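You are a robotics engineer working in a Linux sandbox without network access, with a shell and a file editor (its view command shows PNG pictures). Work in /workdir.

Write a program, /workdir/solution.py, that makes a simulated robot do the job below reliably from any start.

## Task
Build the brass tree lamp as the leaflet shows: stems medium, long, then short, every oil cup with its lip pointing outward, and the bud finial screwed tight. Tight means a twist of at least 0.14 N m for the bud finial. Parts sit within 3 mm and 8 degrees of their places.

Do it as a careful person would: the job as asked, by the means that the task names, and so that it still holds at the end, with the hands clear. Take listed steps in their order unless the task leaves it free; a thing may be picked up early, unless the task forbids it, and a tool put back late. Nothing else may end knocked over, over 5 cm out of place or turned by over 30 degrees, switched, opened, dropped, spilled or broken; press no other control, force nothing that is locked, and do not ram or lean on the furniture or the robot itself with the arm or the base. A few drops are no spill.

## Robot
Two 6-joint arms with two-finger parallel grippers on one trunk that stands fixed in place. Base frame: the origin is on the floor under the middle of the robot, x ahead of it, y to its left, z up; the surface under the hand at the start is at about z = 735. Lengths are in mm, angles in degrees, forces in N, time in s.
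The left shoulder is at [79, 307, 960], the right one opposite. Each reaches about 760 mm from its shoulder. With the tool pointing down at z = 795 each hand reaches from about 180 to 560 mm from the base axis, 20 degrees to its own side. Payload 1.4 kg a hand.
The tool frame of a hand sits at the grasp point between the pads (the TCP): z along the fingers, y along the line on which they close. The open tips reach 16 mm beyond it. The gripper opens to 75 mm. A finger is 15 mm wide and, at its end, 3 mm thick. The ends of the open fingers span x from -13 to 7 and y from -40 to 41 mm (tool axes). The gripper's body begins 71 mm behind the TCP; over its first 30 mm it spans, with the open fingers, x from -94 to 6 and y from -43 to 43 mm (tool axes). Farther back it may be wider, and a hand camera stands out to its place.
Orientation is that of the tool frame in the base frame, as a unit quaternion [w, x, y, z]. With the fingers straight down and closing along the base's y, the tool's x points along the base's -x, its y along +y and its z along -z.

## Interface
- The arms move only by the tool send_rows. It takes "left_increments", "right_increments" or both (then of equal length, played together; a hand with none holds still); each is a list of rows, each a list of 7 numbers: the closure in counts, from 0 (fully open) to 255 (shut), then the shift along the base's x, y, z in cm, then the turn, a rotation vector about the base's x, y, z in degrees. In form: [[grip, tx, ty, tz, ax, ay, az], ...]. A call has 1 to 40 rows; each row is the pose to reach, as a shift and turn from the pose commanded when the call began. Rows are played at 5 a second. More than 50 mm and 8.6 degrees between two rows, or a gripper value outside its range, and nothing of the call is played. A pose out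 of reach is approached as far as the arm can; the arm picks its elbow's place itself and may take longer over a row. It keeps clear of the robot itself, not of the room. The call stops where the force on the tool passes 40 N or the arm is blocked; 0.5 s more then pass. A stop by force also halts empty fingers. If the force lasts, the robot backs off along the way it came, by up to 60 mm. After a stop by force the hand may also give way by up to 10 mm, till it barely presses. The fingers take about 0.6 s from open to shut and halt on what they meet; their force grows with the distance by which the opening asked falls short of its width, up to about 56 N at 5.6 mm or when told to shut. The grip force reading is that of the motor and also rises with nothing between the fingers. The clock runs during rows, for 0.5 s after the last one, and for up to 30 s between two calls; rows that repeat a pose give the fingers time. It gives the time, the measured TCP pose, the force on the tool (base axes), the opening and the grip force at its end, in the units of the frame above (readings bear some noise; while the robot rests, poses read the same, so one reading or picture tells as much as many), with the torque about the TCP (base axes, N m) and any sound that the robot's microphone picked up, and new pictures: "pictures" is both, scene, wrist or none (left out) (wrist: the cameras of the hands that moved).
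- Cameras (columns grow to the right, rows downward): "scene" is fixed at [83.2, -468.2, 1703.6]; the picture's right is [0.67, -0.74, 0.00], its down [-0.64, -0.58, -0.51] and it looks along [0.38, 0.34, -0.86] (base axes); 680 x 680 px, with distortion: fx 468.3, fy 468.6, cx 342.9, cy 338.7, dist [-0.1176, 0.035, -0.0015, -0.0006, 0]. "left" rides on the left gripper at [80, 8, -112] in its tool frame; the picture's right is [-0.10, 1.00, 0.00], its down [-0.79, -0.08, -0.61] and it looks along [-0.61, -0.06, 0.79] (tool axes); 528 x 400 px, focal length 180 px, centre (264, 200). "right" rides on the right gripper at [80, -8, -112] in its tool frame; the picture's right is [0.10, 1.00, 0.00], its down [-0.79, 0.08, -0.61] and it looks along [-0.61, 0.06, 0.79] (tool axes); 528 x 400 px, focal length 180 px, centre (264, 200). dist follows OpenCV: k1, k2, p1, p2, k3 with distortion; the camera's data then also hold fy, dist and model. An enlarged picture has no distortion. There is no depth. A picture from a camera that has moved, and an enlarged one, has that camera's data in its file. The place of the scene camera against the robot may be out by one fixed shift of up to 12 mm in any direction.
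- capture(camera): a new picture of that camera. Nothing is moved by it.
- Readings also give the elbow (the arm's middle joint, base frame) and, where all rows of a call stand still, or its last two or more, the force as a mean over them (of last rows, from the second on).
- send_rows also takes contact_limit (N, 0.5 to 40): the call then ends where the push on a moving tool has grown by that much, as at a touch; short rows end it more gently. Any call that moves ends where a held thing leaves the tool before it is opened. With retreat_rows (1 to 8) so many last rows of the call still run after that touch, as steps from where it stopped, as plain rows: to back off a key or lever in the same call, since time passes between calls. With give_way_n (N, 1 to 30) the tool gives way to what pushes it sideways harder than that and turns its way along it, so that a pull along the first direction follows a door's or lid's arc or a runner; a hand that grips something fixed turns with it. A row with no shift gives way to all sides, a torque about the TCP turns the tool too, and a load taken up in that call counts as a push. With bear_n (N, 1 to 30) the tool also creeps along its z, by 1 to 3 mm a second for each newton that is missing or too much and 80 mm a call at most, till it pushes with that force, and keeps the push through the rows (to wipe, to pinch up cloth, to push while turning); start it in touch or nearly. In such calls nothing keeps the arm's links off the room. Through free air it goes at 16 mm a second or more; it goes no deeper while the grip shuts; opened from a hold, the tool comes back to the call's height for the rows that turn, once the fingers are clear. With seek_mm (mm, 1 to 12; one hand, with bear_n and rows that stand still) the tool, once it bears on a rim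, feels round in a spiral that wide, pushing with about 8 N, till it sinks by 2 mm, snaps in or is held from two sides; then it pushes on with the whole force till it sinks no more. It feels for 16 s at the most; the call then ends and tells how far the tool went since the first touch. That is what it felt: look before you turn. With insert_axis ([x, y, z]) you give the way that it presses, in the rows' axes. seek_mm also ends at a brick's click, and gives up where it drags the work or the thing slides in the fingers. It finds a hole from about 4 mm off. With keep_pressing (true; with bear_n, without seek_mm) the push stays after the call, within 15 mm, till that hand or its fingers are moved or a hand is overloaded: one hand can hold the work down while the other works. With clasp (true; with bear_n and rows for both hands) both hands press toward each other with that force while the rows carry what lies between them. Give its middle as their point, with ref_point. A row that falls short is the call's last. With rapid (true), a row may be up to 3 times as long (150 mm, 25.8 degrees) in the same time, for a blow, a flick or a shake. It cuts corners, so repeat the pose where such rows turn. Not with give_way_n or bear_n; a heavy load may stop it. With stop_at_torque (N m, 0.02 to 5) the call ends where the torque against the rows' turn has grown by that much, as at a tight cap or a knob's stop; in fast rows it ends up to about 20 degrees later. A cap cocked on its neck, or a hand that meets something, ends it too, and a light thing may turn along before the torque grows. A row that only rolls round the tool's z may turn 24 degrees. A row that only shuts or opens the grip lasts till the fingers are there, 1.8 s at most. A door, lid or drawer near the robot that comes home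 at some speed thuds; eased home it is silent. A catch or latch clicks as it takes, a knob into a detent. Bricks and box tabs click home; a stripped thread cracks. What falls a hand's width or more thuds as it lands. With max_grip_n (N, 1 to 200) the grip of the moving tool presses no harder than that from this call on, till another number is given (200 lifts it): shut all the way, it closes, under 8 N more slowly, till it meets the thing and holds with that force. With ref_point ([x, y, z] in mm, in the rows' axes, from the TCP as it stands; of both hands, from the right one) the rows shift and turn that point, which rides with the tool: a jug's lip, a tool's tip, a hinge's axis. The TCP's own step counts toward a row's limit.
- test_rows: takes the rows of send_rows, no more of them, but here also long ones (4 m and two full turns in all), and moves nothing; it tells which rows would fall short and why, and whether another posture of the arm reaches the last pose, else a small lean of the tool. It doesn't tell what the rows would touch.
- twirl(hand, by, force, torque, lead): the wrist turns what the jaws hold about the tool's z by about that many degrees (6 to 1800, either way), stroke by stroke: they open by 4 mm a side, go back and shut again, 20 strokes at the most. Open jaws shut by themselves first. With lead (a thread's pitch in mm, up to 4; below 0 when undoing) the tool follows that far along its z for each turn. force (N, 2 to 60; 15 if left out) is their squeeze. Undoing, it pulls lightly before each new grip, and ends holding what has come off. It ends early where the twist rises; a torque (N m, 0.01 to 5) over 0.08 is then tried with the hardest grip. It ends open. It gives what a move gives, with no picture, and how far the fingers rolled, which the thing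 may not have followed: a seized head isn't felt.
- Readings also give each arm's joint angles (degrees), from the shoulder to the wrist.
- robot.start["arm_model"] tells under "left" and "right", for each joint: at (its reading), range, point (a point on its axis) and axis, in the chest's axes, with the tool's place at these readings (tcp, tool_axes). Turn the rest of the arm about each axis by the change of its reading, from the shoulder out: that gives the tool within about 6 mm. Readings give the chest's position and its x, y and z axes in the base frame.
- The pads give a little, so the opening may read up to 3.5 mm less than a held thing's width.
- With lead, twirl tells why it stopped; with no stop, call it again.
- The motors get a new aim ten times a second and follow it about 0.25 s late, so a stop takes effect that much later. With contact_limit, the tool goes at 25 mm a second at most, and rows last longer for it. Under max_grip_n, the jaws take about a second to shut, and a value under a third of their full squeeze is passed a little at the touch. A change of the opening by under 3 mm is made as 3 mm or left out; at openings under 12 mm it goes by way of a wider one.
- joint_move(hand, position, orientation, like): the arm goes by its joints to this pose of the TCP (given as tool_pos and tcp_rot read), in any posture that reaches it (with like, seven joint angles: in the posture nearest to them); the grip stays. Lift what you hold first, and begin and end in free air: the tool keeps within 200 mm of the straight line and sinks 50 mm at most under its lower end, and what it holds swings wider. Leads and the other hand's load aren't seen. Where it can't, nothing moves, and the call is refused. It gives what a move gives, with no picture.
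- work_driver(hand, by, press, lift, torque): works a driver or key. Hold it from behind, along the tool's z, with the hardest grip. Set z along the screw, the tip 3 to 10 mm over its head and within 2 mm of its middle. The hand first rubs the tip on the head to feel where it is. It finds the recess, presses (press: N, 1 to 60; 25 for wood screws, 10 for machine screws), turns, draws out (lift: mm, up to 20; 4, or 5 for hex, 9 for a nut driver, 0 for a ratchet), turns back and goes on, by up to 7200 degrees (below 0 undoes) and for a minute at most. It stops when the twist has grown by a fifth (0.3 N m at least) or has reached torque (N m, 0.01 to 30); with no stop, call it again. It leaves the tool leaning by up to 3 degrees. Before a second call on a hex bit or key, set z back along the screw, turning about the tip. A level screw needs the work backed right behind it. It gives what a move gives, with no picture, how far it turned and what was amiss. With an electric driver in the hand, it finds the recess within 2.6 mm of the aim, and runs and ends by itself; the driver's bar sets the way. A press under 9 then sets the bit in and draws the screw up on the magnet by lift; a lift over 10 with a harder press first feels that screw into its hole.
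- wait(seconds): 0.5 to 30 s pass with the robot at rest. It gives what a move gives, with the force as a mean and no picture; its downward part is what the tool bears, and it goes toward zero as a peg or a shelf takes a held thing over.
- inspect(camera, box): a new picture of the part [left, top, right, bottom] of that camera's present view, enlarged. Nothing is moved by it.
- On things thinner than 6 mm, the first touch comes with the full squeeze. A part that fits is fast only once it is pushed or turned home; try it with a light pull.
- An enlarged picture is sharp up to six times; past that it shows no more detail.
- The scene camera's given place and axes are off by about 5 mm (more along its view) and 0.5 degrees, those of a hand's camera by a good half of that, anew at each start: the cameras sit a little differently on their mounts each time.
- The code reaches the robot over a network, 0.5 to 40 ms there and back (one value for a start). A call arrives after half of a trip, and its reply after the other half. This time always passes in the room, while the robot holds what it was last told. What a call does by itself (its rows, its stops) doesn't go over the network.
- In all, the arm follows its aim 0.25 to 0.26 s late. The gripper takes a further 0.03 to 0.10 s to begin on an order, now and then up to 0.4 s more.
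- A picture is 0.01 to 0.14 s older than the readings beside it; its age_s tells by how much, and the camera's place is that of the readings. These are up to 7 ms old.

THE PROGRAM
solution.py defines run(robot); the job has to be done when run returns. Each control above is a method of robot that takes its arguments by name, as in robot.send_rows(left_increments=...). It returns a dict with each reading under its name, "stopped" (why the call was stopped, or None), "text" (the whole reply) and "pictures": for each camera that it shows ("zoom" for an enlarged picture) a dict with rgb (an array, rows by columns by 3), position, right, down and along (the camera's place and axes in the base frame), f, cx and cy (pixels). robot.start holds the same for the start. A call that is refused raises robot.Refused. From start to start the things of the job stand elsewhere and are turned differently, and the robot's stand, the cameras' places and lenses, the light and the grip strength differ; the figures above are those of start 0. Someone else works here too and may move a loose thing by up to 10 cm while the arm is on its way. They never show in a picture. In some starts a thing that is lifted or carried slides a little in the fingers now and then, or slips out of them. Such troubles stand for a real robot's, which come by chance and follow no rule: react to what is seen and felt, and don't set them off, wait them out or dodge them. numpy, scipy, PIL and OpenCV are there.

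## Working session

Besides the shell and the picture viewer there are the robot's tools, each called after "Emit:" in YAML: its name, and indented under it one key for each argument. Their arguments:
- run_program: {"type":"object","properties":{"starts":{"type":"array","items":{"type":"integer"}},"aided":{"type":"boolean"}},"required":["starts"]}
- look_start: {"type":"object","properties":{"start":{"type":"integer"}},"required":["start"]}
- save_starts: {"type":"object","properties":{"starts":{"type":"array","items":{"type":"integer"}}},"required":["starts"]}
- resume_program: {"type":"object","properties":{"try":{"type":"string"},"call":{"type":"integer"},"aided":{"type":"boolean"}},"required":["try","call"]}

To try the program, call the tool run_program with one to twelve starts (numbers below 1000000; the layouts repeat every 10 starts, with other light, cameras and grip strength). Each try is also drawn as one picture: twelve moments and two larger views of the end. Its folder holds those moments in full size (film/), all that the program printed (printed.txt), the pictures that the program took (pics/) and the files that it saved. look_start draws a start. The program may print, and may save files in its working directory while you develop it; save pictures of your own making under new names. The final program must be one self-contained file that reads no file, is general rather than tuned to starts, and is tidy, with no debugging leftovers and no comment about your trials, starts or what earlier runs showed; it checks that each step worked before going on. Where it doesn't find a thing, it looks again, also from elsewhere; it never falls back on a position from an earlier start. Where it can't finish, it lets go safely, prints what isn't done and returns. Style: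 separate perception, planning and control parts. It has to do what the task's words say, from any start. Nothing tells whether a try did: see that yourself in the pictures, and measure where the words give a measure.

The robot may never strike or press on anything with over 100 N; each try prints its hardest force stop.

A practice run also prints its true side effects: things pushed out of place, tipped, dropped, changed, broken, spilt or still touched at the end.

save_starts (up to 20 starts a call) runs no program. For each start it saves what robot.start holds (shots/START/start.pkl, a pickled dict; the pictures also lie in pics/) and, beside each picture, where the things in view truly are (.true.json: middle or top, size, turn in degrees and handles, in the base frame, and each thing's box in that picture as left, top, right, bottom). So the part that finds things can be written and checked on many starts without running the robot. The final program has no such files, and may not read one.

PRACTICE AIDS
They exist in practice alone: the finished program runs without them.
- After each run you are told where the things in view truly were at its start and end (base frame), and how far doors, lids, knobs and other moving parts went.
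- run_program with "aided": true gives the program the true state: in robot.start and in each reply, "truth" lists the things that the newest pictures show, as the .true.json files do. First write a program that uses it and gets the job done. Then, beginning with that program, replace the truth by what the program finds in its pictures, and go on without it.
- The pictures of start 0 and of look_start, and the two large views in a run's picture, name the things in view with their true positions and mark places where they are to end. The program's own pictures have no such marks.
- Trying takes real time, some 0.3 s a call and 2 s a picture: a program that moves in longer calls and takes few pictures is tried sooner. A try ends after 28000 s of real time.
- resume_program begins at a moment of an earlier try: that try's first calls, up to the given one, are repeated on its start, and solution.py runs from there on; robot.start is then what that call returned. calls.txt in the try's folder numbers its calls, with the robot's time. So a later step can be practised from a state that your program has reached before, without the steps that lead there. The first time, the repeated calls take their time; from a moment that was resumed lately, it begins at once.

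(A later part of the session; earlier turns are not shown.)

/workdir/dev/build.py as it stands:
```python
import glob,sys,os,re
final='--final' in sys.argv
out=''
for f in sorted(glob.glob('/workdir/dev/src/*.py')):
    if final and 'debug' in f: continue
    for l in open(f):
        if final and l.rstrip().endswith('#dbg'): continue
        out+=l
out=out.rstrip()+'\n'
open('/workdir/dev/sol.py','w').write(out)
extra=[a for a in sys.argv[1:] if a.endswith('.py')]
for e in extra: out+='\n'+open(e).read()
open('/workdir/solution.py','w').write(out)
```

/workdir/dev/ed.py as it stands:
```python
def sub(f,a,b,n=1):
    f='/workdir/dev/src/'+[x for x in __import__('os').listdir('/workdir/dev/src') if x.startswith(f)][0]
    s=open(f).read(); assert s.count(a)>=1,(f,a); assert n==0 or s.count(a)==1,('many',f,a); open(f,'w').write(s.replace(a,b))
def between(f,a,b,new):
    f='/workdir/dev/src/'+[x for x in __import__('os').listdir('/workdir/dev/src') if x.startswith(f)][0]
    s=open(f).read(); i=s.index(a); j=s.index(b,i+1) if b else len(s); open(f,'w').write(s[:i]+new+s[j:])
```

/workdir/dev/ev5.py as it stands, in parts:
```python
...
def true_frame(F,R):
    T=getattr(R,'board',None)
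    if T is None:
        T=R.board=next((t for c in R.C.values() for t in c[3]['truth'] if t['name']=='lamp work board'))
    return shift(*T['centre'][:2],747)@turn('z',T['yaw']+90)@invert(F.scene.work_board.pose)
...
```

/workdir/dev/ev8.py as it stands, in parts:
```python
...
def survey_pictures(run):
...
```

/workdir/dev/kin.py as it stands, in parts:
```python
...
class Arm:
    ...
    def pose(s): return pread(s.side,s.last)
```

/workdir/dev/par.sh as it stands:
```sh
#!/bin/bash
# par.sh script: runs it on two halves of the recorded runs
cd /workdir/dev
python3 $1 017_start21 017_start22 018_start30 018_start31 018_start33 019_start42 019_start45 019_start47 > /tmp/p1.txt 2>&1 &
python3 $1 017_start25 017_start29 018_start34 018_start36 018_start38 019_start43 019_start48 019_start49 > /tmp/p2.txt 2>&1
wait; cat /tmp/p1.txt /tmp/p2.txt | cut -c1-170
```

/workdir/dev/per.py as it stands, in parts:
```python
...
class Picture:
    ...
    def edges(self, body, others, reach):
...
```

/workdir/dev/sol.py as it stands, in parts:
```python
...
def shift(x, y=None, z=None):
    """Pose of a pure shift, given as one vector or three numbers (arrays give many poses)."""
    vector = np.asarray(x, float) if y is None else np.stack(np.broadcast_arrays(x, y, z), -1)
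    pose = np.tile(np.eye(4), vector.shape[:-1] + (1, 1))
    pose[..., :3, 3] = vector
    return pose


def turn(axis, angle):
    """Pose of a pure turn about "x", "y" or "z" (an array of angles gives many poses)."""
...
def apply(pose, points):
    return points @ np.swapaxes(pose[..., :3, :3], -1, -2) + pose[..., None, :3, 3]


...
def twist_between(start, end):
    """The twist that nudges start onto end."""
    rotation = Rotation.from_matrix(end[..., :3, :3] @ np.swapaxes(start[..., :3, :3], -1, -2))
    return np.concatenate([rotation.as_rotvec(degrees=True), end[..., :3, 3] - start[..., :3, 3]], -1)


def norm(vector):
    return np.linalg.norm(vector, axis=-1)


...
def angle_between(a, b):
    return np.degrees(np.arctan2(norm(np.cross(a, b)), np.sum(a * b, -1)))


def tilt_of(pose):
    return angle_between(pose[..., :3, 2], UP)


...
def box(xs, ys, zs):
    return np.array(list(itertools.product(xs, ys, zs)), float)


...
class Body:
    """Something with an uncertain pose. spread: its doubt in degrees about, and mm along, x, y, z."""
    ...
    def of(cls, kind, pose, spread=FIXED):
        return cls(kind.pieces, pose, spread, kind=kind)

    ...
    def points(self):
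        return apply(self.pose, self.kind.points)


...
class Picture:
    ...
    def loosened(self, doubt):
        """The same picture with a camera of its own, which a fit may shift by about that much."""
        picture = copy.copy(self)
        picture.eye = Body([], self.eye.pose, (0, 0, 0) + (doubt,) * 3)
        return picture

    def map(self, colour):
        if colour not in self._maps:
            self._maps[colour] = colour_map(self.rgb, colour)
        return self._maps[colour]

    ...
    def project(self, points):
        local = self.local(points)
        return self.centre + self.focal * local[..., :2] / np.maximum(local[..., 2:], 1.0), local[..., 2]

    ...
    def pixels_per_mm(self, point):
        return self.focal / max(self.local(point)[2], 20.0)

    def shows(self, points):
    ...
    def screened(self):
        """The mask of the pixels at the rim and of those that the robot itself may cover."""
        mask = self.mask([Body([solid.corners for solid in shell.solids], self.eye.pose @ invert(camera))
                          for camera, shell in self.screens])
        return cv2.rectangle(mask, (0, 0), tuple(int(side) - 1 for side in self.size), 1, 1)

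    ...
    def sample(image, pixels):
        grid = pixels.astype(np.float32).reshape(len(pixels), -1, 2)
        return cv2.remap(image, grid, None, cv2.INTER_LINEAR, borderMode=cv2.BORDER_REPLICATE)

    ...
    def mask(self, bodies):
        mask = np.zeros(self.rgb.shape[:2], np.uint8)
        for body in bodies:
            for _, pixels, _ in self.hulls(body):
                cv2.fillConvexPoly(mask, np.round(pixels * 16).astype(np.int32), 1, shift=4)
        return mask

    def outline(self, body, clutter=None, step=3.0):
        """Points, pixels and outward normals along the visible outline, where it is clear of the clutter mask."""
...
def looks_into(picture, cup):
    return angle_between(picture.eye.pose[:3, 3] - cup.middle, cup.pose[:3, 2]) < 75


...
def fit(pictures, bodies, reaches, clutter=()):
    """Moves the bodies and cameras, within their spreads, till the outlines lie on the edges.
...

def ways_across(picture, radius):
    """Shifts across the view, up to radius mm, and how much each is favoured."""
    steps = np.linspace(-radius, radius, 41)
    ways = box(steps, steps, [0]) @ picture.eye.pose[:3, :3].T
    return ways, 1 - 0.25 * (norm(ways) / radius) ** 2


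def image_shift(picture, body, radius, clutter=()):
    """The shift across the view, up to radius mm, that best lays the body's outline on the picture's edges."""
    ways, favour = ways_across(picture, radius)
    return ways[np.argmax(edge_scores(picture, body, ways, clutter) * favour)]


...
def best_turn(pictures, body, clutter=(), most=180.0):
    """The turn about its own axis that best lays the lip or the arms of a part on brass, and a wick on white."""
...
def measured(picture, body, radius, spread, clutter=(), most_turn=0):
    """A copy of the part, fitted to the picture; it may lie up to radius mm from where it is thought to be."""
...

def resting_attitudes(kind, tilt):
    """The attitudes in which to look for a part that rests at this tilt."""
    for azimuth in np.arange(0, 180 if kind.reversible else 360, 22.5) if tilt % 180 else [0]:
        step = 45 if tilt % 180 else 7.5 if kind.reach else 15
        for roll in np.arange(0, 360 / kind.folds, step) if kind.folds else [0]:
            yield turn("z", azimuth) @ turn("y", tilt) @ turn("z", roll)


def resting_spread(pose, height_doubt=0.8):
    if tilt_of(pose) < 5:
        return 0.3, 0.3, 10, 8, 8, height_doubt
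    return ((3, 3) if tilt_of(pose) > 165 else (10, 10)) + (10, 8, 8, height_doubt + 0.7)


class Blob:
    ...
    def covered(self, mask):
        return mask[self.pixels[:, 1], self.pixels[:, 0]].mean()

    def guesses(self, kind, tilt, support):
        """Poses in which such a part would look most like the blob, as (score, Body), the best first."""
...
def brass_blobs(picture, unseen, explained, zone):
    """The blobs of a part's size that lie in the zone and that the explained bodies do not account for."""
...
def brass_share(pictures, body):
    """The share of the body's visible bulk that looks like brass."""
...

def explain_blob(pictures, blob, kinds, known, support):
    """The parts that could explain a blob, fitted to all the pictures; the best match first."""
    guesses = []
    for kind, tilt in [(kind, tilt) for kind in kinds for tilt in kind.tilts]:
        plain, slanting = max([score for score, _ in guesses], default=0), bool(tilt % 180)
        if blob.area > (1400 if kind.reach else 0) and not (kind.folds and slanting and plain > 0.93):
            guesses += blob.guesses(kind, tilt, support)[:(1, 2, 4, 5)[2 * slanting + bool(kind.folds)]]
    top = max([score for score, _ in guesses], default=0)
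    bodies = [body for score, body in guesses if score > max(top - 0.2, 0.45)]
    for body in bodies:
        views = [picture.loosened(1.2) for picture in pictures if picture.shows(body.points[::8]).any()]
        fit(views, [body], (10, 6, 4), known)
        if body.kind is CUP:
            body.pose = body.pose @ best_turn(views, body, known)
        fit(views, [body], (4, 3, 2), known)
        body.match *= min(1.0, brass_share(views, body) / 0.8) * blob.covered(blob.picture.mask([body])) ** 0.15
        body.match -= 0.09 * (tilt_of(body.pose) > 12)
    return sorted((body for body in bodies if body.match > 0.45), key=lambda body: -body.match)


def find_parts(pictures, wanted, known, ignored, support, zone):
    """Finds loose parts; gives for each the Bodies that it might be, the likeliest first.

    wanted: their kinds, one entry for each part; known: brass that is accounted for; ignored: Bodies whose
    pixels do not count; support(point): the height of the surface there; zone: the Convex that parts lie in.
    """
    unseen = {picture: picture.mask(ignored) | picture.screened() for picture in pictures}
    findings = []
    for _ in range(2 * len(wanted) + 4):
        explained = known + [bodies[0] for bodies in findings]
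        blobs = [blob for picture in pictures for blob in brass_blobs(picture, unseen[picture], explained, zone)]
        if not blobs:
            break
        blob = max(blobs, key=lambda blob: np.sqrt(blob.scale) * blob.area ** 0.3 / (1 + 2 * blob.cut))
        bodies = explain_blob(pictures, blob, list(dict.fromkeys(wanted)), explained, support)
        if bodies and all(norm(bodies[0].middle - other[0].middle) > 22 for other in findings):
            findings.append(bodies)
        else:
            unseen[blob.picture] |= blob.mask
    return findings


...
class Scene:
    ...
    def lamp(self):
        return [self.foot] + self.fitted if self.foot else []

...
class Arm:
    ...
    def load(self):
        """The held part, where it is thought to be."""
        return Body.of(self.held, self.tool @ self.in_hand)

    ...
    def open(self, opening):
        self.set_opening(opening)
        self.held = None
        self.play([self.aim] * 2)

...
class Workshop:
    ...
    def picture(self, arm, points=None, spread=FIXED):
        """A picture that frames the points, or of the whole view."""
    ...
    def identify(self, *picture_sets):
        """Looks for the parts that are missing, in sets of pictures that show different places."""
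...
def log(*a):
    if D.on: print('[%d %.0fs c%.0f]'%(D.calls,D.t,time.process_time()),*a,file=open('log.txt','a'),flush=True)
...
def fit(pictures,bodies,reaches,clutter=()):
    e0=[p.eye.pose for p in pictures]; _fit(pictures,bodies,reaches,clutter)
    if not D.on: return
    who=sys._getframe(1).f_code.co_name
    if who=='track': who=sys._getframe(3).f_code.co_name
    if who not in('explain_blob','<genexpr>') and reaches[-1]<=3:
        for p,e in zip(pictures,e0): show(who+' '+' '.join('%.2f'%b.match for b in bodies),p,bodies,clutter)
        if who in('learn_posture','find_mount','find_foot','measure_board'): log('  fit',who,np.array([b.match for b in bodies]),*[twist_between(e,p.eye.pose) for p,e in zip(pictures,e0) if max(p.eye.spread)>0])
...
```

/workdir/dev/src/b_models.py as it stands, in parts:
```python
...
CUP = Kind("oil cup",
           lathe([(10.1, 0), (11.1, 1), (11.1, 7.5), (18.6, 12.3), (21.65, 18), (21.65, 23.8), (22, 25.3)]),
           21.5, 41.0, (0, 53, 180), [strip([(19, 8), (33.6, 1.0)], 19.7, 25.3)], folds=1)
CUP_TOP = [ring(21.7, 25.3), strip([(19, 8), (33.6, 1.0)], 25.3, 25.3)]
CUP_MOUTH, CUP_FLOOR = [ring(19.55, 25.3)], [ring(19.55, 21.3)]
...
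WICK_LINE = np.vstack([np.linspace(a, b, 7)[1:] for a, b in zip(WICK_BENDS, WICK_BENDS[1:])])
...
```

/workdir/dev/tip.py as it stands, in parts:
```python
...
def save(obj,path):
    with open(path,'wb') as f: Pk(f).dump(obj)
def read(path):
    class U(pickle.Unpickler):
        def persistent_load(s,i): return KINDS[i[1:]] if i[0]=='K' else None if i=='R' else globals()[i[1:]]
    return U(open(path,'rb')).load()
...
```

```bash
cd /workdir/dev; cat > tip3.py <<'EOF'
"""filter pictures; per-picture true pose"""
from tip import *
Ds=read('/tmp/tip.pkl')
for i,d in enumerate(Ds):
    good=[]
    if i==16: d['good']=[]; continue
    P=d['pics']; P=P[:40]
    for p in P:
        b=measured(p,Body.of(CUP,d['true']),6,(1,1,1,4,4,1))
        if b.match>.6 and norm(b.middle-Body.of(CUP,d['true']).middle)<8: p.true=b.pose; p.tm=b.match; good.append(p)
    d['good']=good
    print(i,d['run'][4:],'t%d'%d['t']['tilt'],len(P),' '.join('%d:%.1f/%.2f'%(p.n,p.pixels_per_mm(d['spot']),p.tm) for p in good[:12]),len(good),flush=True)
save(Ds,'/tmp/tip.pkl')
EOF
time python3 tip3.py
```

```text
0 start22 t56 6 43:1.3/0.74 46:1.3/0.73 146:0.8/0.79 148:0.8/0.60 293:1.4/0.83 5
1 start25 t56 7 43:1.4/0.83 46:1.2/0.78 168:1.1/0.87 170:1.1/0.85 175:1.1/0.80 518:3.6/0.91 520:4.3/0.89 7
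2 start29 t56 5 43:1.5/0.81 46:1.2/0.77 2
3 start30 t55 8 43:1.4/0.72 46:1.2/0.73 170:1.0/0.64 475:1.5/0.79 649:3.2/0.76 651:3.9/0.72 6
4 start33 t56 12 43:1.4/0.79 46:1.2/0.80 123:1.3/0.85 125:1.3/0.72 237:1.0/0.88 240:0.8/0.82 676:0.7/0.89 709:1.3/0.76 712:1.3/0.77 721:3.9/0.86 723:4.5/0.90 11
5 start33 t42 9 932:3.5/0.89 957:3.8/0.93 959:4.3/0.93 963:1.3/0.90 966:1.3/0.90 969:2.7/0.68 972:2.9/0.68 975:3.6/0.92 977:4.8/0.74 9
6 start34 t56 4 43:1.4/0.84 46:1.3/0.76 603:4.0/0.91 605:4.5/0.94 4
7 start34 t43 4 43:1.5/0.81 46:1.2/0.88 489:3.3/0.90 491:4.0/0.91 4
8 start42 t56 14 43:1.4/0.73 46:1.3/0.76 443:1.4/0.81 518:3.2/0.67 521:1.1/0.79 524:1.3/0.83 527:2.6/0.74 530:2.9/0.72 533:2.9/0.78 535:3.6/0.77 10
9 start42 t56 3 553:2.9/0.72 556:3.5/0.86 558:4.1/0.96 3
10 start43 t56 7 43:1.4/0.85 46:1.2/0.79 118:1.3/0.86 120:1.2/0.69 418:2.9/0.77 420:3.6/0.73 6
11 start45 t56 40 43:1.4/0.81 46:1.2/0.79 64:3.5/0.82 67:1.1/0.77 70:1.3/0.83 73:3.1/0.81 76:3.1/0.85 79:3.6/0.77 82:1.3/0.77 85:1.3/0.86 88:3.2/0.82 91:3.1/0.85 40
12 start47 t56 7 43:1.5/0.84 46:1.2/0.85 123:1.1/0.85 125:1.1/0.79 382:3.6/0.84 384:4.7/0.89 6
13 start47 t56 7 439:1.1/0.82 442:1.3/0.82 445:2.8/0.75 448:3.0/0.76 619:3.6/0.81 621:4.1/0.92 6
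14 start49 t56 7 43:1.5/0.83 46:1.2/0.82 554:3.2/0.87 556:3.8/0.79 4
15 start50 t55 8 43:1.4/0.85 46:1.2/0.79 170:1.0/0.78 471:1.5/0.80 642:4.0/0.93 644:4.4/0.92 6
17 start53 t56 2 47:1.4/0.86 50:1.2/0.78 2
18 start55 t56 12 45:1.4/0.77 48:1.2/0.73 167:1.1/0.69 173:1.1/0.70 175:1.1/0.82 525:1.3/0.76 528:1.2/0.83 531:2.7/0.72 534:2.6/0.80 589:3.4/0.78 591:4.1/0.87 11
19 start59 t56 40 43:1.5/0.79 46:1.2/0.75 492:2.9/0.74 495:1.3/0.76 498:1.3/0.81 501:2.8/0.66 504:2.7/0.81 508:3.8/0.73 513:1.3/0.75 516:1.3/0.79 519:2.8/0.62 522:2.7/0.77 36
real	0m7.812s
user	0m7.582s
sys	0m0.324s
```

```bash
cd /workdir/dev; cat > tip4.py <<'EOF'
from tip import *
Ds=read('/tmp/tip.pkl'); ims=[]
for i,ns in ((19,(43,46,495,498,501,504,508)),(8,(43,46,521,524,527,530,533)),(3,(43,46,170,475,649,651,651)),(7,(43,46,489,491,491,491,491))):
    d=Ds[i]; row=[];row2=[]
    for n in ns:
        v=[p for p in d['good'] if p.n==n][0]; b=Body.of(CUP,v.true); c=v.project(b.middle)[0]; s=v.pixels_per_mm(b.middle); k=2.6/s
        M=np.array([[k,0,100-k*c[0]],[0,k,100-k*c[1]]])
        row.append(cv2.warpAffine(v.rgb,M,(200,200),flags=cv2.INTER_CUBIC))
    ims+= [np.hstack(row)]
cv2.imwrite('/workdir/view/a.png',np.vstack(ims)[...,::-1])
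EOF
python3 tip4.py
```

```text
(no output)
```

View /workdir/view/a.png

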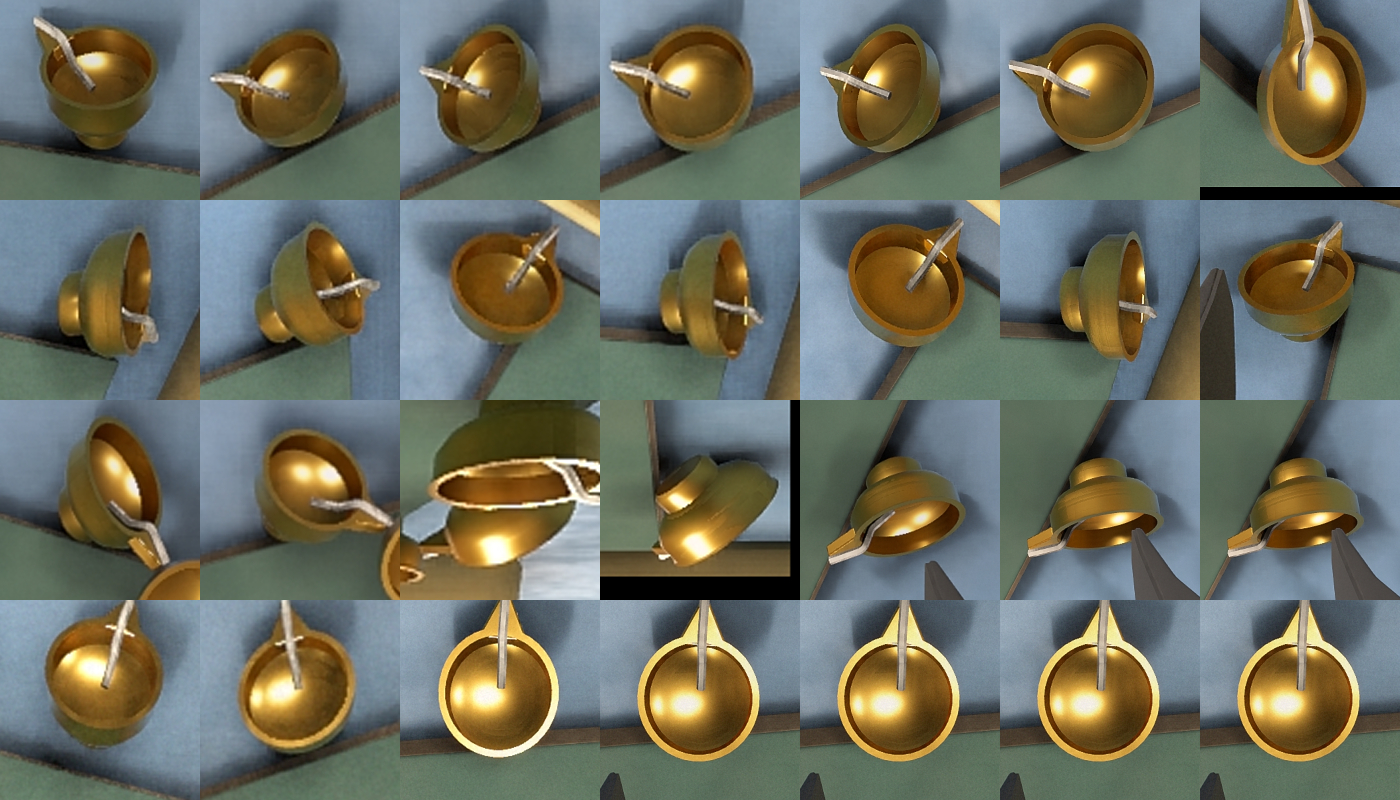

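```bash
cd /workdir/dev; cat > tip5.py <<'EOF'
"""cases for cup identification: (name, pictures, blob, known, scene, true pose or None for upright)"""
from tip import *
import ev8
C=[]
Ds=read('/tmp/tip.pkl')
for i,d in enumerate(Ds):
    G=d['good']; sc=d['scene']; k=0
    for a,b in zip(G,G[1:]):
        s=a.pixels_per_mm(d['spot']),b.pixels_per_mm(d['spot'])
        if b.n-a.n==3 and max(s)<3.15 and abs(np.log(s[0]/s[1]))<.3 and k<4:
            known=[x for x in sc.loose+sc.lamp[:1] if norm(x.middle-d['spot'])>25] if a.n<60 else sc.lamp[:1]
            B=[x for p in (a,b) for x in brass_blobs(p,p.mask([sc.leaflet])|p.screened(),known,sc.zone) if norm((x.spot-d['spot'])[:2])<22]
            if not B: print('no blob',i,a.n); continue
            blob=max(B,key=lambda blob: np.sqrt(blob.scale)*blob.area**.3/(1+2*blob.cut)); k+=1
            C.append(('%d:%d'%(i,a.n),[a,b],blob,known,sc,d['true']))
print(len(C))
for run in ('017_start21','017_start22','018_start36','018_start38','019_start43','020_start59','020_start50'):
    A,R,G,T=ev8.survey_pictures(run); W=true_frame(A,R); old=ld.explain_blob; got=[]
    ld.explain_blob=lambda *a:(got.append(a),old(*a))[1]
    A.shop.identify(G['left']); ld.explain_blob=old
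    for P,blob,kinds,known,sup in got:
        t=min(T,key=lambda t:norm(np.array(t['centre'][:2])-apply(W,blob.spot[None])[0][:2]))
        if t['name']=='brass oil cup' and t['tilt']<10 and norm(np.array(t['centre'][:2])-apply(W,blob.spot[None])[0][:2])<20:
            C.append(('u'+run[-2:],P,blob,known,A.scene,None))
    print(run,len(C),flush=True)
for c in C:
    for p in c[1]: p._maps={}
save(C,'/tmp/tipc.pkl')
EOF
time python3 tip5.py; ls -la /tmp/tipc.pkl
```

```text
33
017_start21 40
017_start22 46
018_start36 53
018_start38 60
019_start43 65
020_start59 69
020_start50 74
-rw-r--r-- 1 agent agent 93845185 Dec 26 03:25 /tmp/tipc.pkl
real	2m18.863s
user	2m18.650s
sys	0m0.276s
```

```bash
cd /workdir/dev; cat > tip6.py <<'EOF'
"""tip6.py [half]: explain_blob on the cup cases"""
from tip import *
C=read('/tmp/tipc.pkl'); exec(os.environ.get('X',''),sys.modules['ld'].__dict__); t0=time.time(); R=[]
if len(sys.argv)>1: C=C[int(sys.argv[1])::2]
for name,P,blob,known,sc,true in C:
    B=ld.explain_blob(P,blob,[CUP],known,sc.support)
    if true is None: ok=lambda b:tilt_of(b.pose)<10
    else: ok=lambda b:norm(twist_between(true,b.pose)[:3])<16 and norm(b.middle-Body.of(CUP,true).middle)<7
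    a=max([b.match for b in B if ok(b)],default=0); o=max([b for b in B if not ok(b)],key=lambda b:b.match,default=None); om=o.match if o else .45
    R.append((true is None,a,a-om))
    if a-om<.04: print(name,'true %.2f'%a,'other',o and 't%.0f %.2f'%(tilt_of(o.pose),o.match),'' if true is None or not o else 'rot %.0f axis %.0f'%(norm(twist_between(true,o.pose)[:3]),angle_between(true[:3,2],o.pose[:3,2])),flush=True)
R=np.array(R)
for u in (0,1): r=R[R[:,0]==u]; print('upright' if u else 'tipped',len(r),'right',(r[:,2]>0).sum(),'match %.2f margin %.2f'%tuple(r[:,1:].mean(0)),'min margin %.2f'%r[:,2].min())
print('time %.0f'%(time.time()-t0))
EOF
cat > p2.sh <<'EOF'
#!/bin/bash
cd /workdir/dev
python3 $1 0 > /tmp/p1.txt 2>&1 &
python3 $1 1 > /tmp/p2.txt 2>&1
wait; cat /tmp/p1.txt /tmp/p2.txt | cut -c1-170
EOF
chmod +x p2.sh; ./p2.sh tip6.py
```

```text
2:43 true 0.00 other t46 0.55 rot 153 axis 81
4:709 true 0.00 other t178 0.53 rot 123 axis 123
8:521 true 0.00 other t0 0.51 rot 57 axis 56
11:43 true 0.00 other t43 0.57 rot 91 axis 89
11:73 true 0.00 other None 
18:45 true 0.00 other t45 0.58 rot 95 axis 91
18:531 true 0.00 other None 
19:495 true 0.00 other t0 0.79 rot 56 axis 56
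19:513 true 0.00 other t0 0.75 rot 56 axis 56
tipped 17 right 8 match 0.35 margin -0.19 min margin -0.79
upright 20 right 20 match 0.95 margin 0.15 min margin 0.11
time 62
1:43 true 0.00 other t45 0.56 rot 93 axis 89
6:43 true 0.00 other t0 0.65 rot 56 axis 55
8:527 true 0.00 other None 
11:67 true 0.00 other t0 0.75 rot 56 axis 56
11:82 true 0.00 other t0 0.77 rot 56 axis 56
14:43 true 0.00 other t0 0.56 rot 56 axis 56
18:525 true 0.00 other t0 0.77 rot 57 axis 57
19:43 true 0.00 other t0 0.56 rot 57 axis 56
19:501 true 0.00 other t0 0.50 rot 56 axis 56
tipped 16 right 7 match 0.35 margin -0.24 min margin -0.77
upright 21 right 21 match 0.94 margin 0.14 min margin 0.08
time 65
```

```bash
cd /workdir/dev; cat > tip7.py <<'EOF'
from tip import *
C=[c for c in read('/tmp/tipc.pkl') if c[5] is not None]
def ra(kind,tilt):
    for az in np.arange(0,360,15.):
        for roll in np.arange(-180,180,45.): yield turn('z',az)@turn('y',56. if roll else 43.)@turn('z',roll)
ld.resting_attitudes=ra
def wick(p,pose):
    if angle_between(p.eye.pose[:3,3]-pose[:3,3],pose[:3,2])>75: return 0
    m=cv2.dilate(p.map('white')-cv2.medianBlur((p.map('white')*255).astype(np.uint8),2*int(4*p.pixels_per_mm(pose[:3,3]))+1)/np.float32(255),np.ones((3,3)))
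    return p.sample(m,p.project(apply(pose,WICK_LINE))[0]).mean()
for name,P,blob,known,sc,true in C[int(sys.argv[1])::2]:
    G=blob.guesses(CUP,53,sc.support); e=np.array([norm(twist_between(true,b.pose)[:3]) for s,b in G]); S=np.array([s for s,b in G])
    r=np.flatnonzero(e<20); k=r[0] if len(r) else np.argmin(e)
    print(name,'rank',k,'err %.0f'%e[k],'score %.2f top %.2f'%(S[k],S[0]),'pos',(G[k][1].middle-Body.of(CUP,true).middle).round(1),'cover %.2f'%(blob.mask.sum()/blob.picture.mask([Body.of(CUP,blob.picture.true)]).sum()))
EOF
./p2.sh tip7.py
```

```text
0:43 rank 2 err 10 score 0.82 top 0.82 pos [ 0.3 -2.   0.7] cover 0.83
2:43 rank 10 err 4 score 0.80 top 0.83 pos [ 0.5 -0.4  0.9] cover 0.85
4:43 rank 11 err 3 score 0.73 top 0.76 pos [0.7 1.5 1.4] cover 0.76
4:709 rank 7 err 16 score 0.79 top 0.82 pos [-2.   1.2  1.4] cover 0.78
5:969 rank 24 err 14 score 0.83 top 0.87 pos [-3.8  1.2  2. ] cover 0.88
7:43 rank 102 err 10 score 0.79 top 0.86 pos [-0.2  0.2  2.5] cover 0.84
8:521 rank 21 err 9 score 0.82 top 0.89 pos [-1.2  2.3  0.3] cover 0.83
8:530 rank 3 err 9 score 0.80 top 0.82 pos [-1.3  0.2  0.3] cover 0.84
11:43 rank 23 err 5 score 0.77 top 0.83 pos [0.4 0.8 3.2] cover 0.83
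11:73 rank 39 err 20 score 0.76 top 0.81 pos [-4.5  1.   3.2] cover 0.85
12:43 rank 9 err 6 score 0.80 top 0.83 pos [ 1.3 -0.6  0.6] cover 0.84
13:445 rank 0 err 3 score 0.81 top 0.81 pos [-0.3 -0.8  1.2] cover 0.85
15:43 rank 0 err 13 score 0.84 top 0.84 pos [ 1.1 -0.8  1.9] cover 0.84
18:45 rank 36 err 7 score 0.75 top 0.83 pos [ 0.6 -2.2  1.4] cover 0.81
18:531 rank 86 err 7 score 0.72 top 0.79 pos [-4.7 -4.   1.4] cover 0.81
19:495 rank 51 err 19 score 0.79 top 0.84 pos [-4.   0.7  1.7] cover 0.83
19:513 rank 76 err 19 score 0.77 top 0.84 pos [-3.3  0.2  1.7] cover 0.82
1:43 rank 21 err 4 score 0.78 top 0.84 pos [ 0.5 -0.5  0.1] cover 0.81
3:43 rank 0 err 7 score 0.79 top 0.79 pos [ 0.2 -0.7 -0.8] cover 0.78
4:237 rank 31 err 14 score 0.79 top 0.85 pos [ 0.9 -7.7  1.4] cover 0.80
5:963 rank 24 err 16 score 0.85 top 0.89 pos [-2.3  5.2  2. ] cover 0.88
6:43 rank 22 err 10 score 0.79 top 0.83 pos [-0.1 -1.8  1.7] cover 0.84
8:43 rank 2 err 9 score 0.80 top 0.81 pos [ 0.3 -0.8  0.3] cover 0.80
8:527 rank 15 err 9 score 0.78 top 0.84 pos [-2.1  0.8  0.3] cover 0.83
10:43 rank 3 err 2 score 0.81 top 0.82 pos [ 2.8  1.8 -0.2] cover 0.84
11:67 rank 66 err 11 score 0.78 top 0.85 pos [-0.1 -3.1  3.2] cover 0.84
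11:82 rank 29 err 11 score 0.81 top 0.86 pos [ 0.1 -2.5  3.2] cover 0.87
13:439 rank 3 err 3 score 0.80 top 0.82 pos [ 1.3 -0.4  1.2] cover 0.82
14:43 rank 13 err 2 score 0.79 top 0.83 pos [ 0.9 -1.2 -0.2] cover 0.84
17:47 rank 4 err 1 score 0.76 top 0.79 pos [ 0.5 -1.7  1.8] cover 0.81
18:525 rank 87 err 10 score 0.76 top 0.85 pos [-2.4 -5.2  1.4] cover 0.81
19:43 rank 24 err 5 score 0.78 top 0.83 pos [ 2.6 -1.7  1.7] cover 0.83
19:501 rank 32 err 19 score 0.76 top 0.80 pos [-3.3 -1.4  1.7] cover 0.84
```

```bash
cd /workdir/dev; cat > tip7.py <<'EOF'
from tip import *
C=[c for c in read('/tmp/tipc.pkl') if c[5] is not None]
def ra(kind,tilt):
    for az in np.arange(0,360,15.):
        for roll in np.arange(-180,180,45.): yield turn('z',az)@turn('y',56. if roll else 43.)@turn('z',roll)
ld.resting_attitudes=ra
st=np.linspace(-6,6,13); out=[]
for name,P,blob,known,sc,true in C[int(sys.argv[1])::2]:
    G=blob.guesses(CUP,53,sc.support); e=np.array([norm(twist_between(true,b.pose)[:3]) for s,b in G]); S=np.array([s for s,b in G]); t0=time.time()
    E=np.zeros((len(G),len(P),169)); W=E.copy()
    for j,p in enumerate(P):
        ways=box(st,st,[0])@p.eye.pose[:3,:3].T; m=p.mask(known); br=cv2.GaussianBlur(p.map('brass'),(0,0),.5*p.pixels_per_mm(blob.spot)); wh=p.map('white')
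        for i,(s,b) in enumerate(G):
            pts,uv,n=p.outline(b,m); k=p.pixels_per_mm(b.middle); sh=p.project(b.middle+ways)[0]-p.project(b.middle)[0]
            if len(pts)>10:
                a,c=(p.sample(br,sh[:,None]+uv+side*1.2*k*n) for side in(-1,1)); E[i,j]=(a-c).clip(-.5,.5).mean(1)
            if looks_into(p,b):
                L=p.project(apply(b.pose,WICK_LINE))[0]; d=np.gradient(L,axis=0); nn=d[:,::-1]*[1,-1]/(norm(d)[:,None]+1e-6)
                mid,l,r=(p.sample(wh,sh[:,None]+L+y*k*nn) for y in(0,3.5,-3.5)); W[i,j]=(mid-np.maximum(l,r)).mean(1)
    out.append((name,e,S,E,W)); print(name,'%.1f'%(time.time()-t0),end=' ')
pickle.dump(out,open('/tmp/r%s.pkl'%sys.argv[1],'wb'))
EOF
./p2.sh tip7.py; echo; cat > tip8.py <<'EOF'
import pickle,numpy as np
O=pickle.load(open('/tmp/r0.pkl','rb'))+pickle.load(open('/tmp/r1.pkl','rb'))
for ws,ww in((0,0),(0,.2),(0,.4),(0,.8),(.5,.4),(1,.4),(1,.8)):
    R=[]
    for name,e,S,E,W in O:
        sc=(E+ww*W).max(2).mean(1)+ws*S; o=np.argsort(-sc); R.append(np.flatnonzero(e[o]<22)[0])
    print(ws,ww,sorted(R))
EOF
python3 tip8.py
```

```text
0:43 0.7 2:43 0.7 4:43 0.7 4:709 0.7 5:969 0.9 7:43 0.7 8:521 0.7 8:530 0.9 11:43 0.7 11:73 1.0 12:43 0.7 13:445 0.9 15:43 0.7 18:45 0.7 18:531 0.9 19:495 0.6 19:513 0.6 

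0 0 [np.int64(0), np.int64(0), np.int64(0), np.int64(0), np.int64(0), np.int64(0), np.int64(0), np.int64(0), np.int64(0), np.int64(0), np.int64(0), np.int64(0), np.int64(0), np.int64(0), np.int64(0), np.int64(0), np.int64(0), np.int64(0), np.int64(0), np.int64(0), np.int64(1), np.int64(1), np.int64(1), np.int64(1), np.int64(2), np.int64(2), np.int64(2), np.int64(2), np.int64(3), np.int64(3), np.int64(5), np.int64(7), np.int64(7)]
0 0.2 [np.int64(0), np.int64(0), np.int64(0), np.int64(0), np.int64(0), np.int64(0), np.int64(0), np.int64(0), np.int64(0), np.int64(0), np.int64(0), np.int64(0), np.int64(0), np.int64(0), np.int64(0), np.int64(0), np.int64(0), np.int64(0), np.int64(0), np.int64(0), np.int64(0), np.int64(0), np.int64(0), np.int64(0), np.int64(0), np.int64(0), np.int64(0), np.int64(0), np.int64(0), np.int64(1), np.int64(1), np.int64(2), np.int64(2)]
0 0.4 [np.int64(0), np.int64(0), np.int64(0), np.int64(0), np.int64(0), np.int64(0), np.int64(0), np.int64(0), np.int64(0), np.int64(0), np.int64(0), np.int64(0), np.int64(0), np.int64(0), np.int64(0), np.int64(0), np.int64(0), np.int64(0), np.int64(0), np.int64(0), np.int64(0), np.int64(0), np.int64(0), np.int64(0), np.int64(0), np.int64(0), np.int64(0), np.int64(0), np.int64(1), np.int64(1), np.int64(1), np.int64(2), np.int64(3)]
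0 0.8 [np.int64(0), np.int64(0), np.int64(0), np.int64(0), np.int64(0), np.int64(0), np.int64(0), np.int64(0), np.int64(0), np.int64(0), np.int64(0), np.int64(0), np.int64(0), np.int64(0), np.int64(0), np.int64(0), np.int64(0), np.int64(0), np.int64(0), np.int64(0), np.int64(0), np.int64(0), np.int64(0), np.int64(0), np.int64(0), np.int64(0), np.int64(0), np.int64(0), np.int64(2), np.int64(2), np.int64(2), np.int64(3), np.int64(3)]
0.5 0.4 [np.int64(0), np.int64(0), np.int64(0), np.int64(0), np.int64(0), np.int64(0), np.int64(0), np.int64(0), np.int64(0), np.int64(0), np.int64(0), np.int64(0), np.int64(0), np.int64(0), np.int64(0), np.int64(0), np.int64(0), np.int64(0), np.int64(0), np.int64(0), np.int64(0), np.int64(0), np.int64(0), np.int64(0), np.int64(0), np.int64(0), np.int64(0), np.int64(0), np.int64(1), np.int64(1), np.int64(1), np.int64(3), np.int64(3)]
1 0.4 [np.int64(0), np.int64(0), np.int64(0), np.int64(0), np.int64(0), np.int64(0), np.int64(0), np.int64(0), np.int64(0), np.int64(0), np.int64(0), np.int64(0), np.int64(0), np.int64(0), np.int64(0), np.int64(0), np.int64(0), np.int64(0), np.int64(0), np.int64(0), np.int64(0), np.int64(0), np.int64(0), np.int64(0), np.int64(0), np.int64(0), np.int64(0), np.int64(0), np.int64(1), np.int64(1), np.int64(2), np.int64(3), np.int64(3)]
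1 0.8 [np.int64(0), np.int64(0), np.int64(0), np.int64(0), np.int64(0), np.int64(0), np.int64(0), np.int64(0), np.int64(0), np.int64(0), np.int64(0), np.int64(0), np.int64(0), np.int64(0), np.int64(0), np.int64(0), np.int64(0), np.int64(0), np.int64(0), np.int64(0), np.int64(0), np.int64(0), np.int64(0), np.int64(0), np.int64(0), np.int64(0), np.int64(0), np.int64(0), np.int64(1), np.int64(2), np.int64(3), np.int64(3), np.int64(3)]
```

```bash
cd /workdir/dev; cat > e51.py <<'EOF'
from ed import *
sub('b_','21.5, 41.0, (0, 53, 180)','21.5, 41.0, (0, 56, 180)')
sub('b_','CUP_TOP = [','TILT_ON_LIP = 43.0\nCUP_TOP = [')
between('c_','def ways_across','def image_shift','''def ways_across(picture, radius, count=41):
    """Shifts across the view, up to radius mm, and how much each is favoured."""
    steps = np.linspace(-radius, radius, count)
    ways = box(steps, steps, [0]) @ picture.eye.pose[:3, :3].T
    return ways, 1 - 0.25 * (norm(ways) / radius) ** 2


''')
between('c_','def resting_attitudes','def resting_spread','''def resting_attitudes(kind, tilt):
    """The attitudes in which to look for a part that rests at this tilt."""
    for azimuth in np.arange(0, 180 if kind.reversible else 360, 15 if kind is CUP else 22.5) if tilt % 180 else [0]:
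        step = 45 if tilt % 180 else 7.5 if kind.reach else 15
        for roll in np.arange(0, 360 / kind.folds, step) if kind.folds else [0]:
            on_lip = kind is CUP and tilt % 180 and roll == 0
            yield turn("z", azimuth) @ turn("y", TILT_ON_LIP if on_lip else tilt) @ turn("z", roll)


''')
between('c_','def explain_blob','def find_parts','''def wick_scores(picture, cup, ways):
    """How plainly a white line shows where the cup has its wick, after each of the shifts."""
    if not looks_into(picture, cup):
        return np.zeros(len(ways))
    pixels = picture.project(ways[:, None] + apply(cup.pose, WICK_LINE))[0]
    across = np.gradient(pixels, axis=1)[..., ::-1] * [1, -1]
    across *= 3.5 * picture.pixels_per_mm(cup.middle) / (norm(across)[..., None] + 1e-6)
    middle, left, right = (picture.sample(picture.map("white"), pixels + side * across) for side in (0, 1, -1))
    return (middle - np.maximum(left, right)).mean(1)


def cup_likeness(picture, cup, clutter):
    """How well the outline and the wick of a cup lie on the picture, give or take a small shift."""
    _, pixels, normals = picture.outline(cup, clutter)
    if len(pixels) < 10:
        return 0.0
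    ways, step = ways_across(picture, 6, 13)[0], 1.2 * picture.pixels_per_mm(cup.middle) * normals
    shifts = picture.project(cup.middle + ways)[0] - picture.project(cup.middle)[0]
    inner, outer = (picture.sample(picture.map("brass"), shifts[:, None] + pixels + side * step) for side in (-1, 1))
    return ((inner - outer).clip(-0.5, 0.5).mean(1) + 0.3 * wick_scores(picture, cup, ways)).max()


def likely_poses(pictures, blob, kinds, known, support):
    """A few Bodies that look like the blob. A tipped cup's pose shows less in the blob's shape than in its edges."""
    guesses, clutters = [], [picture.mask(known) for picture in pictures]
    for kind, tilt in [(kind, tilt) for kind in kinds for tilt in kind.tilts]:
        if blob.area > (1400 if kind.reach else 0):
            options, slanting = blob.guesses(kind, tilt, support), bool(tilt % 180)
            if kind is CUP and slanting and options[0][0] > 0.6:
                options = [(options[0][0], cup) for _, cup in options]
                options.sort(key=lambda option: -sum(map(cup_likeness, pictures, [option[1]] * len(pictures), clutters)))
            guesses += options[:(1, 2, 4, 5)[2 * slanting + bool(kind.folds)]]
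    top = max([score for score, _ in guesses], default=0)
    return [body for score, body in guesses if score > max(top - 0.2, 0.45)]


def explain_blob(pictures, blob, kinds, known, support):
    """The parts that could explain a blob, fitted to all the pictures; the best match first."""
    bodies = likely_poses(pictures, blob, kinds, known, support)
    for body in bodies:
        views = [picture.loosened(1.2) for picture in pictures if picture.shows(body.points[::8]).any()]
        fit(views, [body], (10, 6, 4), known)
        if body.kind is CUP:
            body.pose = body.pose @ best_turn(views, body, known, 180 if tilt_of(body.pose) < 12 else 30)
        fit(views, [body], (4, 3, 2), known)
        body.match *= min(1.0, brass_share(views, body) / 0.8) * blob.covered(blob.picture.mask([body])) ** 0.15
        body.match -= 0.09 * (tilt_of(body.pose) > 12)
        body.wick = [wick_scores(v, body, np.zeros((1, 3)))[0] if looks_into(v, body) else np.nan for v in views]  #dbg
    return sorted((body for body in bodies if body.match > 0.45), key=lambda body: -body.match)


''')
EOF
python3 e51.py; cd ..; python3 dev/build.py; cd dev; sed -i "s/angle_between(true\[:3,2\],o.pose\[:3,2\])),flush=True)/angle_between(true[:3,2],o.pose[:3,2])),[np.round(b.wick,2) for b in B if ok(b)][:1],o and np.round(o.wick,2),flush=True)/; s/if a-om<.04/if a-om<float(os.environ.get('M',.1))/" tip6.py; ./p2.sh tip6.py
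```

```text
0:43 true 0.74 other t56 0.77 rot 137 axis 1 [array([0.3 , 0.52], dtype=float32)] [ 0.03 -0.  ]
4:709 true 0.73 other t55 0.64 rot 159 axis 1 [array([0.56, 0.46], dtype=float32)] [-0.03 -0.05]
7:43 true 0.78 other t48 0.69 rot 169 axis 5 [array([0.48, 0.59], dtype=float32)] [-0.01 -0.02]
8:521 true 0.75 other t58 0.68 rot 159 axis 2 [array([0.62, 0.58], dtype=float32)] [-0.05  0.22]
8:530 true 0.68 other t56 0.64 rot 147 axis 1 [array([0.4 , 0.61], dtype=float32)] [ 0.   -0.14]
12:43 true 0.79 other t57 0.70 rot 119 axis 3 [array([0.55, 0.43], dtype=float32)] [ 0.01 -0.02]
13:445 true 0.71 other t55 0.67 rot 115 axis 2 [array([nan, 0.5])] [  nan -0.05]
19:495 true 0.81 other t0 0.79 rot 56 axis 56 [array([0.43, 0.35], dtype=float32)] [ 0.03 -0.19]
19:513 true 0.79 other t0 0.75 rot 56 axis 56 [array([0.42, 0.37], dtype=float32)] [ 0.07 -0.25]
tipped 17 right 16 match 0.75 margin 0.12 min margin -0.04
upright 20 right 20 match 0.95 margin 0.14 min margin 0.11
time 90
3:43 true 0.72 other t55 0.69 rot 109 axis 3 [array([0.  , 0.67], dtype=float32)] [ 0.01 -0.  ]
6:43 true 0.75 other t59 0.67 rot 107 axis 5 [array([0.27, 0.24], dtype=float32)] [ 0.   -0.01]
8:43 true 0.72 other t56 0.76 rot 139 axis 1 [array([0.33, 0.58], dtype=float32)] [-0.2  -0.05]
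8:527 true 0.65 other t56 0.57 rot 167 axis 2 [array([0.74, 0.4 ], dtype=float32)] [-0.03 -0.  ]
10:43 true 0.81 other t56 0.75 rot 151 axis 1 [array([0.54, 0.49], dtype=float32)] [-0.01 -0.02]
11:67 true 0.79 other t0 0.75 rot 56 axis 56 [array([0.55, 0.38], dtype=float32)] [ 0.01 -0.24]
11:82 true 0.78 other t0 0.77 rot 56 axis 56 [array([0.62, 0.35], dtype=float32)] [-0.08 -0.17]
13:439 true 0.78 other t55 0.77 rot 119 axis 2 [array([ nan, 0.32])] [  nan -0.02]
18:525 true 0.73 other t0 0.77 rot 57 axis 57 [array([0.57, 0.24], dtype=float32)] [-0.03 -0.14]
19:43 true 0.75 other t57 0.71 rot 134 axis 2 [array([0.45, 0.35], dtype=float32)] [-0.01 -0.03]
u36 true 0.91 other t180 0.83  [array([-0.02,  0.36,  0.22], dtype=float32)] [nan nan nan]
tipped 16 right 14 match 0.76 margin 0.08 min margin -0.04
upright 21 right 21 match 0.94 margin 0.14 min margin 0.08
time 88
```

```bash
cd /workdir/dev; cat > e52.py <<'EOF'
from ed import *
sub('c_','''        body.match -= 0.09 * (tilt_of(body.pose) > 12)
        body.wick = [wick_scores(v, body, np.zeros((1, 3)))[0] if looks_into(v, body) else np.nan for v in views]  #dbg
''','''        body.match -= 0.09 * (tilt_of(body.pose) > 12) + 0.15 * (body.kind is CUP and lacks_wick(views, body))
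''')
sub('c_','''def cup_likeness''','''def lacks_wick(pictures, cup):
    """How surely, from 0 to 1, the pictures that look into the cup show no wick where it should be."""
    scores = [wick_scores(picture, cup, ways_across(picture, 0.8, 3)[0]).max()
              for picture in pictures if looks_into(picture, cup)]
    return np.clip(1.3 - 4 * max(scores, default=0.25), 0, 1)


def cup_likeness''')
EOF
python3 e52.py; cd ..; python3 dev/build.py; cd dev; sed -i "s/,\[np.round(b.wick,2) for b in B if ok(b)\]\[:1\],o and np.round(o.wick,2)//" tip6.py; ./p2.sh tip6.py
```

```text
0:43 true 0.74 other t56 0.66 rot 137 axis 1
tipped 17 right 17 match 0.75 margin 0.21 min margin 0.08
upright 20 right 20 match 0.94 margin 0.18 min margin 0.11
time 97
8:43 true 0.72 other t56 0.64 rot 152 axis 1
18:525 true 0.73 other t45 0.65 rot 20 axis 20
tipped 16 right 16 match 0.76 margin 0.19 min margin 0.08
upright 21 right 21 match 0.94 margin 0.20 min margin 0.12
time 98
```

```bash
cd /workdir; (dev/par.sh ev8.py > /tmp/ev8.txt 2>&1 &) ; sleep 5; grep -n "SETBACK\|CKPT" runs/020_start53/log.txt | head -50 | cut -c1-150
```

```text
1:[0 0s c1] ==== CKPT finding the parts
43:[65 88s c63] ==== CKPT fitting the medium stem
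96:[173 247s c70] SETBACK the medium stem did not stay in its place 
97:[173 247s c70] ==== CKPT fitting the medium stem
134:[232 307s c78] SETBACK the medium stem does not line up 
135:[232 307s c78] ==== CKPT fitting the medium stem
136:[232 307s c78] SETBACK no way to set the medium stem down 
137:[232 307s c78] ==== CKPT fitting the medium stem
138:[232 307s c78] SETBACK no way to set the medium stem down 
139:[232 307s c78] ==== CKPT fitting the medium stem
140:[232 307s c78] SETBACK no way to set the medium stem down 
141:[232 307s c78] ==== CKPT fitting the medium stem
142:[232 307s c78] SETBACK no way to set the medium stem down 
143:[232 307s c78] ==== CKPT fitting the medium stem
144:[232 307s c78] SETBACK no way to set the medium stem down 
145:[232 307s c78] ==== CKPT fitting the medium stem
146:[232 307s c78] SETBACK no way to set the medium stem down 
147:[232 307s c78] ==== CKPT fitting the medium stem
148:[232 307s c78] SETBACK no way to set the medium stem down 
149:[232 307s c78] ==== CKPT fitting the medium stem
150:[232 307s c79] SETBACK no way to set the medium stem down 
151:[232 307s c79] ==== CKPT fitting the medium stem
152:[232 307s c79] SETBACK no way to set the medium stem down 
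153:[232 307s c79] ==== CKPT fitting the medium stem
154:[232 307s c79] SETBACK no way to set the medium stem down 
155:[232 307s c79] ==== CKPT fitting the medium stem
156:[232 307s c79] SETBACK no way to set the medium stem down 
```

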